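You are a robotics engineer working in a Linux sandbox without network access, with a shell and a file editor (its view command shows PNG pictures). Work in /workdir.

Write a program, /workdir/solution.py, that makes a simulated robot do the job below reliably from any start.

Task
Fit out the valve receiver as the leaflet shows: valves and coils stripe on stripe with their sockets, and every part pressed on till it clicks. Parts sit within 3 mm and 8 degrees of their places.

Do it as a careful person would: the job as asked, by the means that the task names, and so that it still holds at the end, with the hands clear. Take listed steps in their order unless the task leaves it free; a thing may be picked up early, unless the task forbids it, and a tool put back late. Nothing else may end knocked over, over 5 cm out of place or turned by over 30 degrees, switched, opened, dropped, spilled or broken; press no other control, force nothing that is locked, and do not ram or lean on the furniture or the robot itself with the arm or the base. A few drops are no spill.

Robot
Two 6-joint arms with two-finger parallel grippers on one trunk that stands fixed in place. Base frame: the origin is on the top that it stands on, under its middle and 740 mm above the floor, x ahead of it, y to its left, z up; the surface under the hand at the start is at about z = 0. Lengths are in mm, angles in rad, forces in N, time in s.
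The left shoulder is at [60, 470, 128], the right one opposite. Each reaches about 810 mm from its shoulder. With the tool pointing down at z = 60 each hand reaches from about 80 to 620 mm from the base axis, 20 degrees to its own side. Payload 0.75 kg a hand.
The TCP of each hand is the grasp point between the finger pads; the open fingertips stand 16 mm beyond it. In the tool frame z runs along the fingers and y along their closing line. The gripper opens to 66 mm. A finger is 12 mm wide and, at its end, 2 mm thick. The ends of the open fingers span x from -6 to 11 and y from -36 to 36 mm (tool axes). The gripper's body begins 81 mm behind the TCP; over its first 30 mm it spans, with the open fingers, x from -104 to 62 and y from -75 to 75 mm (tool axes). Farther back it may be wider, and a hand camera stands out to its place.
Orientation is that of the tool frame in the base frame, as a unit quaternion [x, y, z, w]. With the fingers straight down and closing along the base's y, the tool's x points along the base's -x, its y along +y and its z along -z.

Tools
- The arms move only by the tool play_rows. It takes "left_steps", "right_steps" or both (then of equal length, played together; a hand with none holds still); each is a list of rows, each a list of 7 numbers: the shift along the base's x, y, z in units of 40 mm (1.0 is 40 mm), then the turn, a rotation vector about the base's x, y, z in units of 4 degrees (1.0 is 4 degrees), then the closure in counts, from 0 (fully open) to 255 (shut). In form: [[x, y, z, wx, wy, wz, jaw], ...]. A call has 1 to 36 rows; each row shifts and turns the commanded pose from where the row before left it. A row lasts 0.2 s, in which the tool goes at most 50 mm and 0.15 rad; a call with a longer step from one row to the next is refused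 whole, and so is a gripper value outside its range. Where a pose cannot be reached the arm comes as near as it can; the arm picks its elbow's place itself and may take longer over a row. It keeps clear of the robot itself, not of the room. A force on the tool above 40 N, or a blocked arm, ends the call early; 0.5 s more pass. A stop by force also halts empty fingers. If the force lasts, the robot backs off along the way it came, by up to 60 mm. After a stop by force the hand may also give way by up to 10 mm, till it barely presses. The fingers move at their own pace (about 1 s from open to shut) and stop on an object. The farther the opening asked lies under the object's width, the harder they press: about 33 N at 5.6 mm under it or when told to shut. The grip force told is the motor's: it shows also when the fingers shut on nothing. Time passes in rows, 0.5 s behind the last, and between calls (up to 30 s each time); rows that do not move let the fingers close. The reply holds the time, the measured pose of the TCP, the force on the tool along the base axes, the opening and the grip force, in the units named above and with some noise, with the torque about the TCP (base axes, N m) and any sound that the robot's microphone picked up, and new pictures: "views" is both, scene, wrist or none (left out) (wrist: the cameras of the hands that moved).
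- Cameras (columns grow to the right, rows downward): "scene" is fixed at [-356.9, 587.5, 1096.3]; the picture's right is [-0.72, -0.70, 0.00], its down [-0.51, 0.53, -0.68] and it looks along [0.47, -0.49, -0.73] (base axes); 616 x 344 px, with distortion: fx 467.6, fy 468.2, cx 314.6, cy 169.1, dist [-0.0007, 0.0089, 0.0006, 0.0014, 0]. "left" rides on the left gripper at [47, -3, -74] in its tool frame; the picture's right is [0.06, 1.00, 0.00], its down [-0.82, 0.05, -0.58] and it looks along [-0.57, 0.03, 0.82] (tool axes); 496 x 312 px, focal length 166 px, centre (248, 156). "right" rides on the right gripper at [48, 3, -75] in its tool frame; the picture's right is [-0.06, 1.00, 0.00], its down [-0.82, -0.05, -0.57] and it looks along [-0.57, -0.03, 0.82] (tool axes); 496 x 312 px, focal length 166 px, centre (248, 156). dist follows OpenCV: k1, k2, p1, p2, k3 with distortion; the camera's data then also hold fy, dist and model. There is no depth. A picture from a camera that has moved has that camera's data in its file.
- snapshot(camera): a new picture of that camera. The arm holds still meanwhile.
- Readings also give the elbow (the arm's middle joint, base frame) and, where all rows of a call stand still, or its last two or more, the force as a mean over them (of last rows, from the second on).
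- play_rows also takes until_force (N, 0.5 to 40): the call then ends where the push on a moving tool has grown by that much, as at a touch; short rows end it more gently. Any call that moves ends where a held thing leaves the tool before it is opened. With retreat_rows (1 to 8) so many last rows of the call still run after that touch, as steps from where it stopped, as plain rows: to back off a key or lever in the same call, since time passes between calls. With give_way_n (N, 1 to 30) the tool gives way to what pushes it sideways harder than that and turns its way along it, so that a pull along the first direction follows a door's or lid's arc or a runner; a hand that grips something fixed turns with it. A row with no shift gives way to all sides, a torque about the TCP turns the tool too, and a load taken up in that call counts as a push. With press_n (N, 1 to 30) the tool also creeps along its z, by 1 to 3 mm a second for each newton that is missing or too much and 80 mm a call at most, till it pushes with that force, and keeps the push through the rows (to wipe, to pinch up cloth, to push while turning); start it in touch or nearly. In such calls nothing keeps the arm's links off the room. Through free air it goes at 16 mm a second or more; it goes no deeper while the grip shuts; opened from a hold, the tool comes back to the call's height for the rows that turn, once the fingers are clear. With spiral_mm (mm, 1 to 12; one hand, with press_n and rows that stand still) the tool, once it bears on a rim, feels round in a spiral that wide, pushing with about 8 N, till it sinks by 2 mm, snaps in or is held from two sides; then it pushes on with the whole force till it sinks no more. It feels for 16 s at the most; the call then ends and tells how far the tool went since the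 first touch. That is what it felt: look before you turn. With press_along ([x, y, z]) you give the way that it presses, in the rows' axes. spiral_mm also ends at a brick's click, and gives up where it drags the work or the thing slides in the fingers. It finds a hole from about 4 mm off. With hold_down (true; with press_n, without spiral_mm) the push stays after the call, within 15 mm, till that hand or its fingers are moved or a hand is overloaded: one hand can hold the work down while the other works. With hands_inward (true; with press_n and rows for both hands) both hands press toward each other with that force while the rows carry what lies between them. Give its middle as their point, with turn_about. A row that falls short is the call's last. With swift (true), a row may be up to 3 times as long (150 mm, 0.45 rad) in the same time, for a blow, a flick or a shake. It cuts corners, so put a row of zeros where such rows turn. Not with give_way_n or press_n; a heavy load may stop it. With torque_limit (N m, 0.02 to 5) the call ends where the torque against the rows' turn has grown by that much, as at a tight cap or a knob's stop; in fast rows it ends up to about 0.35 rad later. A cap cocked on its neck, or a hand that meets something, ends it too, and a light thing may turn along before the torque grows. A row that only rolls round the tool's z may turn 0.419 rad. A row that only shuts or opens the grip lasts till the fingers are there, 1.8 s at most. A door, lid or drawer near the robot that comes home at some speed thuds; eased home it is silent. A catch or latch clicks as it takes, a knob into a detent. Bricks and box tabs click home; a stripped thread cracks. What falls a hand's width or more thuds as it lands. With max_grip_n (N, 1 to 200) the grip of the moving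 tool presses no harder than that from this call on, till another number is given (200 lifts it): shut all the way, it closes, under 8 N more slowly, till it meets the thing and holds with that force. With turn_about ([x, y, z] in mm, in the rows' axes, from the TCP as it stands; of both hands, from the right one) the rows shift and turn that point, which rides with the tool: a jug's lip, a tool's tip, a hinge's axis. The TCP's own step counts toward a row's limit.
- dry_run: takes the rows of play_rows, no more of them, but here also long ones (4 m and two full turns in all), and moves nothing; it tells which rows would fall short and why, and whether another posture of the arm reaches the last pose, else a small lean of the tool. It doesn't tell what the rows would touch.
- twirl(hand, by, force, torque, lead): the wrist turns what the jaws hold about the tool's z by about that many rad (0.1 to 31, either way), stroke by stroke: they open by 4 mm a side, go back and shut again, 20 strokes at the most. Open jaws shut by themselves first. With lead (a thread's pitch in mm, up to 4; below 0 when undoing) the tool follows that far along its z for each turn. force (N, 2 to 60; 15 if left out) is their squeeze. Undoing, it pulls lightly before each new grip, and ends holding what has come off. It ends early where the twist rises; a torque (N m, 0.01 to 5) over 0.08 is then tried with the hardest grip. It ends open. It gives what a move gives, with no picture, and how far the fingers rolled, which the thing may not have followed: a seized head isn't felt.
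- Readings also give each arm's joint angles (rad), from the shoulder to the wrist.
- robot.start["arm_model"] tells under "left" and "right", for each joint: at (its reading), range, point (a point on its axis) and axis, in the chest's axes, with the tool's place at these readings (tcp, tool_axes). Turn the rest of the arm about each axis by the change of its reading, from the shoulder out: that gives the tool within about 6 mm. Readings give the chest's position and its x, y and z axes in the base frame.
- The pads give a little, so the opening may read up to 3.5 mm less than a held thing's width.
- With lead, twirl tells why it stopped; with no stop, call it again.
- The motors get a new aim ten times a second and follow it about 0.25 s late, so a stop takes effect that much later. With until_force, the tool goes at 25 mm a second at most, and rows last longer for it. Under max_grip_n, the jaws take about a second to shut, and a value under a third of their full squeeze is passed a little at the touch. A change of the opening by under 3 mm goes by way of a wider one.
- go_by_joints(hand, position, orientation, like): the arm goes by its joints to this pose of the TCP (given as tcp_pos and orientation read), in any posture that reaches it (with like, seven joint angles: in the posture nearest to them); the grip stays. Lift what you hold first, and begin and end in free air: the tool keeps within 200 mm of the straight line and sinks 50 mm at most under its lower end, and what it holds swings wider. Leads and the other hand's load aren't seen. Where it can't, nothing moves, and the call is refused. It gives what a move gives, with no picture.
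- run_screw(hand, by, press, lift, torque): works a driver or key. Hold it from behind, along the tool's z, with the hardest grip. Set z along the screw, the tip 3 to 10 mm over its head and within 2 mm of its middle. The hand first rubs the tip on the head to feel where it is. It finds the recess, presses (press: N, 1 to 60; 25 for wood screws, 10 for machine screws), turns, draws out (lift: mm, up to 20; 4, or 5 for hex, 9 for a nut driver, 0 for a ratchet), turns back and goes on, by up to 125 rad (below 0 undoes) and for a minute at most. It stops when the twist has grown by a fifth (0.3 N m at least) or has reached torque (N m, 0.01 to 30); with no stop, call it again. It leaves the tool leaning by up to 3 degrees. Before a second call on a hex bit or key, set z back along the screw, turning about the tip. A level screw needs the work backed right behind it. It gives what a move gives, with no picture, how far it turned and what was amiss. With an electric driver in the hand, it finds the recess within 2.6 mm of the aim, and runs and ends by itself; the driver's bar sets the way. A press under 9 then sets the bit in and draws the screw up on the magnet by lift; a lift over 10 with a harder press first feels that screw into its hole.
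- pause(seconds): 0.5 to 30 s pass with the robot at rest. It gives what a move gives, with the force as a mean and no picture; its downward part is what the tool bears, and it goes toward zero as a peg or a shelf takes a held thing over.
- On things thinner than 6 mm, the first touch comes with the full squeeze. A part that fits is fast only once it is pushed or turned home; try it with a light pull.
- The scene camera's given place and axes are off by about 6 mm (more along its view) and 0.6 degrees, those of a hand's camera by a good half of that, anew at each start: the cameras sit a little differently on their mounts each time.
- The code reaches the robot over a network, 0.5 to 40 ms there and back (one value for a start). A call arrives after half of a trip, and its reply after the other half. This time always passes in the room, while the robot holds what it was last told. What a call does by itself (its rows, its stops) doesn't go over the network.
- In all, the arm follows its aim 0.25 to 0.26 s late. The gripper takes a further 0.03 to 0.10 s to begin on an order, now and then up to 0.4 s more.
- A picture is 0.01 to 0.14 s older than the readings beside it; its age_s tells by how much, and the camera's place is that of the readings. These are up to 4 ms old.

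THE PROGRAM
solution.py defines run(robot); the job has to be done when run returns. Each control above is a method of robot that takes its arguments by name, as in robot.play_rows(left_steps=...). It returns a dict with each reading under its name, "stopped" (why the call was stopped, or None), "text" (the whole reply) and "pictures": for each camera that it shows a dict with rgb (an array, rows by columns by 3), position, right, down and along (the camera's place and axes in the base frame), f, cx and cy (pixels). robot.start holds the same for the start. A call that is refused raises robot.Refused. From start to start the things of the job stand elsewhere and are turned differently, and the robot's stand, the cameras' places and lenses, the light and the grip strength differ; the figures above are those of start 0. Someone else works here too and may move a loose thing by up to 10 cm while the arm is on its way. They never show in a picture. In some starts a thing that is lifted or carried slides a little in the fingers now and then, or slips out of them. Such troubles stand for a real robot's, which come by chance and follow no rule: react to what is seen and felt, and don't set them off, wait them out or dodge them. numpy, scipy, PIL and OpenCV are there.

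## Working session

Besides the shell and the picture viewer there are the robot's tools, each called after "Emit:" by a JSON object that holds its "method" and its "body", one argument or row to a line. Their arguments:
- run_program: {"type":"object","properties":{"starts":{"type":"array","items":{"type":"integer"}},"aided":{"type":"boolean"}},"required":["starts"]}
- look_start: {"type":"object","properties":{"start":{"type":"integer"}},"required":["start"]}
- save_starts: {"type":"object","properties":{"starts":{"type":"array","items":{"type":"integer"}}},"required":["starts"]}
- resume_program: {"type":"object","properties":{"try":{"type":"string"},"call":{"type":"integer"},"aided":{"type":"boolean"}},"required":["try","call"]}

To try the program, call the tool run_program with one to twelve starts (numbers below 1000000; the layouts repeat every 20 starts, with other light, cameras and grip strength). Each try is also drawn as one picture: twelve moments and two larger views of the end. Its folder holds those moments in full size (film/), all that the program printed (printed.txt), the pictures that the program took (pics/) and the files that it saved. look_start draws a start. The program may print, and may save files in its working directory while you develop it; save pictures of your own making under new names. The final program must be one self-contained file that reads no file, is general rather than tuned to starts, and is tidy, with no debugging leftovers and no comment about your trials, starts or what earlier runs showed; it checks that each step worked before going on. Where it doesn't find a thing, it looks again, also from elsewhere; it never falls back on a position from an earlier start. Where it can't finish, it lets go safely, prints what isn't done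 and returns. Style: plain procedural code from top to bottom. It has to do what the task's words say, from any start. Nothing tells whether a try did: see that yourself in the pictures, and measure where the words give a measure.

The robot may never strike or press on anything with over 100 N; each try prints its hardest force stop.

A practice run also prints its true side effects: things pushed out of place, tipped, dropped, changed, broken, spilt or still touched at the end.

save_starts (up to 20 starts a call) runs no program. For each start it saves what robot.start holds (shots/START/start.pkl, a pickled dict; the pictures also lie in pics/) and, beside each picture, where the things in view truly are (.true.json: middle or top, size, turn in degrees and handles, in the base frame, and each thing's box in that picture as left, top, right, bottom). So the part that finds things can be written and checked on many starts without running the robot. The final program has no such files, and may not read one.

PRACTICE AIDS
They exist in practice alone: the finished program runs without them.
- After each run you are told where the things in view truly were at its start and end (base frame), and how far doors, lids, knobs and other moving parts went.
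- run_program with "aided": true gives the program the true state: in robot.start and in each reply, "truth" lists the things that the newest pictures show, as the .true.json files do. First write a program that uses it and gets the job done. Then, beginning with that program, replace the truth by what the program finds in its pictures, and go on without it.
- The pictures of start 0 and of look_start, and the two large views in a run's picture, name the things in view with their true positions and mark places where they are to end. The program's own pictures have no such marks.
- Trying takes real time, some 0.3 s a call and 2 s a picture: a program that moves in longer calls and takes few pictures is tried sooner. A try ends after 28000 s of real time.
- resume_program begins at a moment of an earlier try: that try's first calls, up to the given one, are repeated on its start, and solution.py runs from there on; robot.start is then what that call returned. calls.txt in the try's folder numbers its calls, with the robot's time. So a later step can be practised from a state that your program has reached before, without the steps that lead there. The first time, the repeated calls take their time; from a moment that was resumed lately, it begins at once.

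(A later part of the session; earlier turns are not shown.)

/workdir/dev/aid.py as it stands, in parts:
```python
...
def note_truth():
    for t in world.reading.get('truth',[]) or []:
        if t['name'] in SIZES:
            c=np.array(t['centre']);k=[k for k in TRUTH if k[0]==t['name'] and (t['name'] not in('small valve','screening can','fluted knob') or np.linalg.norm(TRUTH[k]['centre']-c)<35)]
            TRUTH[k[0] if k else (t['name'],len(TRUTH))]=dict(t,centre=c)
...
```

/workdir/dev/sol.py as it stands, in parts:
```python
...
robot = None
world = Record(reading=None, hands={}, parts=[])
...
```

```bash
cd /workdir; cat dev/aid.py dev/exp1.py dev/logger.py dev/build.py dev/mont.py
```

```text
SIZES={'small valve':(15,82),'tall valve':(21,112),'black metal valve':(16,84),'red coil':(16.5,80),'green coil':(16.5,80),'blue crystal':(10,39),'yellow crystal':(10,39),'screening can':(21,93),'fluted knob':(15,21)}
ROOM=[box(180,380,310,490,0,105),box(180,440,-640,-400,0,90),cone(0,0,0,900,60,60)]+placed(pose(ry(np.radians(20)),(555,-60,0)),[box(0,40,-240,260,0,285)])
TRUTH={}
def note_truth():
    for t in world.reading.get('truth',[]) or []:
        if t['name'] in SIZES:
            c=np.array(t['centre']);k=[k for k in TRUTH if k[0]==t['name'] and (t['name'] not in('small valve','screening can','fluted knob') or np.linalg.norm(TRUTH[k]['centre']-c)<35)]
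            TRUTH[k[0] if k else (t['name'],len(TRUTH))]=dict(t,centre=c)
def tpose(t):
    R=rz(np.radians(t['yaw']))@rx(np.radians(t['tilt']));return pose(R,t['centre']-R[:,2]*SIZES[t['name']][1]/2)
def tsolids(skip=None):
    out=[]
    for t in TRUTH.values():
        if t is skip: continue
        r,l=SIZES[t['name']];c=t['centre']
        out+=[cone(c[0],c[1],0,c[2]+l/2,r,r)] if t['tilt']<35 else [cone(c[0],c[1],0,c[2]+r+3,l/2,l/2)]
    return out
def obst(hand,skip=None):
    o=other_hand(hand);return TABLE+RECEIVER+ROOM+tsolids(skip)+arm_solids(o,read_joints(o))
def go(hand,M,skip=None,**k):
    q=joints_for(hand,M)
    if q is None: print('no ik',M[:3,3]);return False
    p=route(hand,q,obst(hand,skip))
    if p is None: print('no route',M[:3,3]);return False
    ok=drive(hand,p,**k)
    if not ok: print('stopped',world.reading['stopped'])
    return ok
VIEWS=[]
def look(hand,tag=''):
    world.reading=robot.snapshot(camera=hand.side);note_truth()
    v=locate_camera(hand,world.reading['pictures'][hand.side]['rgb'],[])
    VIEWS.append(dict(tag=tag,rgb=v.rgb,camera=v.camera,q=v.quality,side=hand.side,mount=mount(hand),width=v.width,n=robot.n,truth=world.reading.get('truth'),tool=tool(hand)))
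    pickle.dump(VIEWS[-1],open('views.pkl','ab'))
    return v
def park(hand):
    s=1 if hand.side=='right' else -1
    return go(hand,pose(leaning(s*10,0),(290,-s*370,260)))
def begin(r,sides=('left','right')):
    global robot
    robot=Log(r);world.reading=r.start;note_truth()
    for h in SHOULDERS:
        hand=world.hands[h]=new_hand(h);calibrate_mount(hand,r.start['pictures'][h]['rgb']);locate_camera(hand,r.start['pictures'][h]['rgb'],[])
    for h in SHOULDERS: park(world.hands[h])
    for h in sides:
        hand=world.hands[h];s=1 if h=='right' else -1
        for az,le,ro,p in((20,0,0,(330,-64-s*170,220)),(50,25,0,(360,-64-s*90,200)),(50,5,-80,(330,-64-s*170,220)),(10,25,0,(300,-64-s*110,190))):
            if go(hand,pose(leaning(s*az,le,s*ro),p)): look(hand,'cal')
        park(hand)
    return world.hands['left'],world.hands['right']
exec(open('/workdir/dev/aid.py').read())
def run(r):
    L,R=begin(r)
    for hand in(L,R):
        for k,t in list(TRUTH.items()):
            c=t['centre']
            if (np.linalg.norm(c-SHOULDERS['left'])<np.linalg.norm(c-SHOULDERS['right']))!=(hand is L): continue
            done=[]
            for want in range(3):
                best=None
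                for az in range(-180,180,20):
                    for le in(-20,0,20,40):
                        if any(abs(wrap(np.radians(az-a)))<1.2 for a in done): continue
                        Rm=leaning(az,le)
                        for back in(15,30,50):
                            M=pose(Rm,c-Rm@[-8,0,16+back+(SIZES[t['name']][1]/3 if t['tilt']<35 else 10)]);q=joints_for(hand,M,.03)
                            if q is None: continue
                            cost=back+abs(le-(40 if t['tilt']<35 else -20 if want==0 else 20))*.7+np.abs(q-read_joints(hand)).max()*3
                            if best and cost>best[0]: break
                            if clearance(hand,q,obst(hand),66)>12: best=(cost,az,M);break
                if best and go(hand,best[2]):
                    d=difference(tool(hand),best[2]);m=settle(hand,best[2],tries=2);print(t['name'],'miss',d[3:],np.degrees(d[:3]),'->',round(m,1));done.append(best[1]);look(hand,(t['name'],tuple(c)))
        park(hand)
import pickle,time
np.set_printoptions(precision=2,suppress=True,linewidth=170)
class Log:
    def __init__(s,robot): s.r=robot;s.start=robot.start;s.Refused=robot.Refused;s.f=open('log.pkl','wb');s.n=-1;s.put('start',{},robot.start)
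    def put(s,n,k,r): pickle.dump((n,k,dict(r)),s.f);s.f.flush();s.n+=1
    def __getattr__(s,n):
        def f(**k):
            r=getattr(s.r,n)(**k);s.put(n,k,r);return r
        return f
import glob,sys
s=''.join(open(f).read() for f in sorted(glob.glob('/workdir/src/*.py')))
open('/workdir/dev/sol.py','w').write(s)
if len(sys.argv)>1: s+='\n\n'+open('/workdir/dev/logger.py').read()+'\n'+open(sys.argv[1]).read()
open('/workdir/solution.py','w').write(s.rstrip()+'\n')
import sys; sys.path.insert(0,'/workdir/dev')
from base import *
def pics(L,cam=None):
    return [(i,c,p,r) for i,(n,k,r) in enumerate(L) for c,p in (r.get('pictures') or {}).items() if cam is None or c in cam]
def montage(ims,cols,path,s=1,labels=None,flip=False):
    out=[]
    for j,im in enumerate(ims):
        if flip: im=im[::-1,::-1]
        im=cv2.resize(np.ascontiguousarray(im[:,:,::-1]),None,fx=s,fy=s,interpolation=cv2.INTER_CUBIC)
        if labels: cv2.putText(im,str(labels[j]),(3,14),0,0.5,(0,255,255),1)
        out.append(im)
    H=max(o.shape[0] for o in out);W=max(o.shape[1] for o in out)
    out=[cv2.copyMakeBorder(o,0,H-o.shape[0],0,W-o.shape[1],0) for o in out]
    while len(out)%cols: out.append(np.zeros_like(out[0]))
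    cv2.imwrite(path,np.vstack([np.hstack(out[i:i+cols]) for i in range(0,len(out),cols)]))
if __name__=='__main__':
    a=sys.argv;P=pics(readlog(a[1]))
    sel=eval(a[2]);P=[p for p in P if p[0] in sel]
    montage([p[2]['rgb'] for p in P],int(a[3]),'/workdir/v/a.png',float(a[4]),[f'{p[0]}{p[1][0]}' for p in P])
```

```bash
cd /workdir; python3 - <<'E'
import re
s=open('dev/aid.py').read()
s=s.replace("world.reading=robot.snapshot(camera=hand.side);note_truth()","world.reading={**world.reading,**robot.snapshot(camera=hand.side)};note_truth()")
open('dev/aid.py','w').write(s)
import pickle
f=open('runs/005_start2/log.pkl','rb')
L=[]
while True:
    try: L.append(pickle.load(f))
    except EOFError: break
for n,k,r in L[-2:]:
    print(n,{a:(b if a not in('left_steps','right_steps') else len(b)) for a,b in k.items()},list(r.keys())); print(r['text'][:1500])
E
python3 dev/build.py dev/exp1.py
```

```text
play_rows {'left_steps': 8} ['stopped', 'text', 'time', 'left_tcp_pos', 'left_orientation', 'left_ft_force', 'left_ft_torque', 'left_gripper_width', 'left_grasp_force', 'left_joint angles', 'left_elbow', 'right_tcp_pos', 'right_orientation', 'right_ft_force', 'right_ft_torque', 'right_gripper_width', 'right_grasp_force', 'right_joint angles', 'right_elbow', "left joints allow a turn about the tool's z of", 'chest position', 'chest axes', 'truth', 'pictures']
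time: 6.9
left_tcp_pos: [331.6, 104.3, 214.1]
left_orientation: [0.144, 0.989, 0.014, -0.009]
left_ft_force: [-4.5, 5.7, -2.7]
left_ft_torque: [0.05, 0.01, -0.02]
left_gripper_width: 66.3
left_grasp_force: 0.0
left_joint angles: [0.935, 0.367, 0.0, 1.115, -0.005, 1.693, 0.646]
left_elbow: [157.7, 339.6, 387.0]
right_tcp_pos: [286.3, -367.4, 263.2]
right_orientation: [-0.084, 0.996, 0.03, -0.013]
right_ft_force: [3.5, 2.1, 3.4]
right_ft_torque: [-0.11, 0.15, -0.03]
right_gripper_width: 65.7
right_grasp_force: 0.0
right_joint angles: [0.372, -0.356, 0.0, 1.819, 0.065, 1.688, 0.211]
right_elbow: [13.9, -485.7, 431.0]
left joints allow a turn about the tool's z of: [3.665, -2.269]
chest position: [0.1, 0.0, 128.0]
chest axes: [[1.0, 0.0, 0.0], [0.0, 1.0, 0.0], [0.0, 0.0, 1.0]]
snapshot {'camera': 'left'} ['stopped', 'text', 'taken', 'truth', 'pictures']
taken
```

Emit:
{"method": "run_program", "body": {
  "starts": [2,19],
  "aided": true
}}

```text
start 2: the program ran to its end; ended at 240 s after 159 calls; force stops 0; side effects: none; picture: runs/006_start2/film.png
truly, at the start (base frame, mm): small valve middle [305.0, 188.0, 24.0], turned 71.0 degrees; small valve middle [227.0, 119.0, 24.0], turned 104.0 degrees; tall valve middle [512.0, -55.0, 30.0], turned 97.0 degrees; black metal valve middle [176.0, -136.0, 42.0], turned -115.0 degrees; red coil middle [236.0, -180.0, 24.0], turned -88.0 degrees; green coil middle [420.0, -402.0, 16.0], turned 15.0 degrees; blue crystal middle [247.0, -80.0, 14.0], turned -46.0 degrees; screening can middle [472.0, 191.0, 56.0], turned -90.0 degrees; fluted knob middle [230.0, 54.0, 20.0], turned 1.0 degrees; screening can middle [406.0, 127.0, 56.0], turned 66.0 degrees; fluted knob middle [197.0, 221.0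, 15.0], turned 13.0 degrees; receiver chassis middle [374.0, -64.0, 65.0], turned -90.0 degrees; blue work board middle [374.0, -64.0, 13.0], turned -90.0 degrees; receiver leaflet middle [656.0, -56.0, 133.0], turned -89.0 degrees; orange t-shirt middle [278.0, 398.0, 51.0], its own corners (two of the hem, then the upper outer ends) [[279.0, 484.0, 1.0], [250.0, 446.0, 2.0], [187.0, 320.0, 1.0], [207.0, 464.0, 1.0]], the middle of its top edge [241.0, 344.0, 77.0], 11% lying open; folded blue t-shirt middle [582.0, 387.0, 29.0], turned -89.0 degrees
truly, at the end (base frame, mm): small valve middle [323.0, 163.0, 24.0], turned 65.0 degrees; small valve middle [227.0, 119.0, 24.0], turned 104.0 degrees; tall valve middle [512.0, -55.0, 30.0], turned 97.0 degrees; black metal valve middle [176.0, -136.0, 42.0], turned -115.0 degrees; red coil middle [236.0, -180.0, 24.0], turned -88.0 degrees; green coil middle [420.0, -402.0, 16.0], turned 15.0 degrees; blue crystal middle [247.0, -80.0, 14.0], turned -46.0 degrees; yellow crystal middle [535.0, -301.0, 20.0], turned 95.0 degrees; screening can middle [472.0, 191.0, 56.0], turned -90.0 degrees; fluted knob middle [230.0, 54.0, 20.0], turned 1.0 degrees; screening can middle [406.0, 127.0, 56.0], turned 66.0 degrees; fluted knob middle [197.0, 221.0, 15.0], turned 13.0 degrees; orange t-shirt middle [278.0, 398.0, 51.0], its own corners (two of the hem, then the upper outer ends) [[279.0, 484.0, 1.0], [250.0, 446.0, 2.0], [187.0, 320.0, 1.0], [207.0, 464.0, 1.0]], the middle of its top edge [241.0, 344.0, 77.0], 11% lying open; green t-shirt middle [329.0, -518.0, 42.0], its own corners (two of the hem, then the upper outer ends) [[293.0, -397.0, 2.0], [195.0, -551.0, 11.0], [265.0, -576.0, 11.0], [343.0, -464.0, 1.0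]], the middle of its top edge [277.0, -623.0, 8.0], 12% lying open; folded blue t-shirt middle [582.0, 387.0, 29.0], turned -89.0 degrees; receiver chassis middle [374.0, -64.0, 65.0], turned -90.0 degrees
small valve miss [ 3.76 -0.15 -2.38] [1.14 0.09 0.2 ] -> 0.4
small valve miss [-1.45  0.95 -0.86] [ 0.01  1.57 -1.02] -> 2.0
small valve miss [ 0.57 -1.32  1.43] [-0.35  1.52 -0.83] -> 1.5
small valve miss [-1.37 -0.04  0.95] [ 0.48  0.95 -0.57] -> 2.2
small valve miss [ 2.6   1.56 -0.01] [ 1.31 -0.32  0.15] -> 1.3
small valve miss [-0.35 -2.19  0.37] [ 1.99 -0.5   0.06] -> 1.4
screening can miss [ 0.86  0.24 -1.12] [0.23 0.15 0.44] -> 0.6
screening can miss [-0.55 -0.09 -2.22] [-0.86  2.34  0.59] -> 1.6
screening can miss [ 0.08 -2.54  0.65] [ 1.99  2.28 -0.47] -> 2.2
fluted knob miss [-1.08 -0.19  0.62] [ 0.17 -0.88 -0.86] -> 1.7
fluted knob miss [0.64 2.47 3.36] [0.91 2.17 0.74] -> 2.8
fluted knob miss [-2.53 -0.05 -0.13] [0.62 1.58 0.38] -> 0.8
screening can miss [ 1.21  0.87 -0.27] [0.13 0.22 0.38] -> 2.7
screening can miss [-0.84 -2.3  -0.11] [-0.66  1.73 -0.01] -> 1.8
screening can miss [-1.84  2.16  0.99] [ 0.08 -0.08  0.26] -> 1.3
fluted knob miss [ 0.75 -2.12  3.66] [-0.58 -0.77 -0.39] -> 1.5
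fluted knob miss [-1.88  2.23 -0.55] [-0.15  0.3   0.18] -> 1.6
fluted knob miss [0.57 0.4  1.83] [ 1.03 -0.34 -0.45] -> 0.2
tall valve miss [ -2.76  -1.23 -16.72] [-0.6   1.57  0.43] -> 1.9
tall valve miss [1.07 1.41 6.47] [0.45 1.62 0.79] -> 1.6
tall valve miss [ 3.   -3.66  0.  ] [ 0.03  2.76 -0.13] -> 1.6
black metal valve miss [ 1.    3.64 11.55] [ 0.81  0.03 -0.02] -> 3.0
black metal valve miss [-1.26 -1.98 -4.43] [-0.47  1.28  0.11] -> 2.9
black metal valve miss [ 2.35 -1.8  -2.52] [-0.7  -0.16 -0.23] -> 1.9
red coil miss [-0.7   0.42  1.25] [-1.63  0.22 -1.5 ] -> 1.0
red coil miss [ 1.08 -2.75 -0.37] [-0.41  1.45 -0.18] -> 2.8
red coil miss [ 1.35 -0.18 -1.99] [-0.66  1.77  0.76] -> 1.9
green coil miss [-2.19  1.63 -1.26] [-1.38  1.25 -0.05] -> 1.2
blue crystal miss [ 0.15 -4.66 -2.55] [-0.36  1.55 -0.48] -> 3.2
blue crystal miss [ 2.03  1.9  -0.42] [-3.08  1.58  0.27] -> 0.4
blue crystal miss [-3.31 -0.75  2.74] [-1.51 -0.77  0.04] -> 1.8
yellow crystal miss [-1.77  2.2  -3.43] [ 0.88  0.66 -0.68] -> 3.8
yellow crystal miss [0.12 1.45 0.53] [-1.93  1.18  0.14] -> 1.4
yellow crystal miss [-0.53  0.43 -0.07] [-1.73  2.15 -0.36] -> 0.9

start 19: the program ran to its end; ended at 257 s after 157 calls; force stops 0; side effects: none; picture: runs/006_start19/film.png
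truly, at the start (base frame, mm): small valve middle [321.0, 279.0, 15.0], turned 1.0 degrees; small valve middle [202.0, 104.0, 41.0], turned -37.0 degrees; tall valve middle [506.0, -126.0, 30.0], turned 93.0 degrees; black metal valve middle [543.0, -372.0, 42.0], turned -159.0 degrees; red coil middle [179.0, -83.0, 40.0], turned -95.0 degrees; green coil middle [469.0, -281.0, 25.0], turned -89.0 degrees; blue crystal middle [210.0, -349.0, 13.0], turned -127.0 degrees; yellow crystal middle [221.0, -170.0, 14.0], turned -46.0 degrees; screening can middle [588.0, 202.0, 20.0], turned -88.0 degrees; fluted knob middle [145.0, 84.0, 11.0], turned 155.0 degrees; screening can middle [249.0, 46.0, 56.0], turned -179.0 degrees; fluted knob middle [515.0, -2.0, 20.0], turned 48.0 degrees; receiver chassis middle [374.0, -64.0, 65.0], turned -90.0 degrees; blue work board middle [374.0, -64.0, 13.0], turned -90.0 degrees; green t-shirt middle [328.0, -518.0, 42.0], its own corners (two of the hem, then the upper outer ends) [[292.0, -397.0, 2.0], [195.0, -551.0, 11.0], [265.0, -576.0, 11.0], [342.0, -465.0, 1.0]], the middle of its top edge [277.0, -623.0, 8.0], 12% lying open; receiver leaflet middle [655.0, -67.0, 133.0], turned -92.0 degrees
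truly, at the end (base frame, mm): small valve middle [321.0, 279.0, 15.0], turned 1.0 degrees; small valve middle [202.0, 104.0, 41.0], turned -37.0 degrees; tall valve middle [506.0, -126.0, 30.0], turned 93.0 degrees; black metal valve middle [543.0, -372.0, 42.0], turned -159.0 degrees; red coil middle [179.0, -83.0, 40.0], turned -95.0 degrees; green coil middle [469.0, -281.0, 25.0], turned -89.0 degrees; blue crystal middle [172.0, -315.0, 5.0], turned -135.0 degrees; yellow crystal middle [221.0, -170.0, 14.0], turned -46.0 degrees; screening can middle [588.0, 202.0, 20.0], turned -88.0 degrees; fluted knob middle [145.0, 84.0, 11.0], turned 155.0 degrees; screening can middle [249.0, 46.0, 56.0], turned -179.0 degrees; fluted knob middle [515.0, -2.0, 20.0], turned 48.0 degrees; orange t-shirt middle [278.0, 398.0, 51.0], its own corners (two of the hem, then the upper outer ends) [[279.0, 484.0, 1.0], [250.0, 446.0, 2.0], [187.0, 320.0, 1.0], [208.0, 464.0, 1.0]], the middle of its top edge [241.0, 345.0, 77.0], 11% lying open; green t-shirt middle [328.0, -518.0, 42.0], its own corners (two of the hem, then the upper outer ends) [[292.0, -397.0, 2.0], [195.0, -551.0, 11.0], [265.0, -576.0, 11.0], [342.0, -465.0, 1.0]], the middle of its top edge [277.0, -623.0, 8.0], 12% lying open; folded blue t-shirt middle [583.0, 387.0, 29.0], turned -89.0 degrees; receiver chassis middle [374.0, -64.0, 65.0], turned -90.0 degrees
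small valve miss [-0.02  4.05 -2.19] [0.23 0.67 0.09] -> 0.7
small valve miss [-2.66  0.96 -1.65] [1.94 0.48 0.63] -> 0.8
small valve miss [ 4.96  1.21 -0.83] [0.53 1.53 0.14] -> 2.9
small valve miss [-3.69  1.41 -2.21] [ 0.28  1.66 -0.05] -> 1.6
small valve miss [-1.87  1.11 -0.36] [ 0.61  1.2  -1.16] -> 1.1
screening can miss [-4.8   0.96 -6.11] [ 2.38  1.64 -0.68] -> 1.4
screening can miss [ -3.23   2.85 -10.69] [0.44 0.63 0.29] -> 2.8
screening can miss [0.28 0.17 6.51] [2.51 0.4  0.78] -> 1.3
fluted knob miss [6.26 2.29 4.79] [-0.12 -0.75  0.27] -> 2.3
fluted knob miss [-1.62  0.34 -0.62] [ 1.46 -1.01  0.43] -> 0.2
fluted knob miss [ 0.1   1.98 -4.33] [ 0.19  0.   -0.65] -> 3.8
screening can miss [ 0.12  0.91 -1.88] [0.41 0.27 0.78] -> 1.7
screening can miss [ 0.41 -0.6  -2.35] [ 2.31 -0.03  0.3 ] -> 1.6
screening can miss [-1.53  0.38 -3.7 ] [ 1.49 -0.3   0.03] -> 2.5
tall valve miss [ -2.52   3.03 -14.77] [-0.86  0.99 -0.01] -> 3.6
tall valve miss [ 1.01  2.61 10.27] [-2.56  2.08 -0.29] -> 1.3
black metal valve miss [-1.26 -1.11  5.32] [-1.75 -0.07 -0.61] -> 1.0
black metal valve miss [-0.72 -1.59 -4.01] [0.86 2.44 0.  ] -> 3.4
black metal valve miss [ 2.97 -0.39 -2.51] [1.19 0.97 0.77] -> 0.9
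red coil miss [ 0.88 -1.86  8.17] [ 0.03 -1.57 -0.07] -> 2.5
red coil miss [-1.72 -1.04  4.84] [-1.73 -0.62  0.08] -> 1.7
red coil miss [-0.72  0.14 -4.93] [-1.83 -0.43  0.13] -> 1.6
green coil miss [-1.6  -0.2  -2.36] [-1.21  1.26 -0.65] -> 1.8
green coil miss [-1.6   1.89  1.08] [0.18 2.53 0.85] -> 3.4
green coil miss [-1.64 -0.08  0.84] [ 0.66  2.05 -0.02] -> 1.5
blue crystal miss [ 3.08 -0.38  6.51] [-0.17  0.04  0.98] -> 2.8
blue crystal miss [-2.29 -3.63 -2.4 ] [-2.03  0.18 -0.87] -> 2.0
blue crystal miss [-1.96  0.7  -2.25] [-0.7   0.91 -0.7 ] -> 1.7
yellow crystal miss [ 0.02 -1.54 -2.99] [-0.4   0.07  0.15] -> 2.6
yellow crystal miss [1.61 0.15 2.79] [-0.49  1.54  0.04] -> 2.4
yellow crystal miss [-1.09 -1.35 -1.99] [-0.61  1.82  0.21] -> 0.8
fluted knob miss [ 1.77  4.44 -3.81] [0.06 0.13 0.16] -> 1.9
fluted knob miss [ 0.86 -6.52 40.23] [ -8.86 -14.61  49.86] -> 6.7
```

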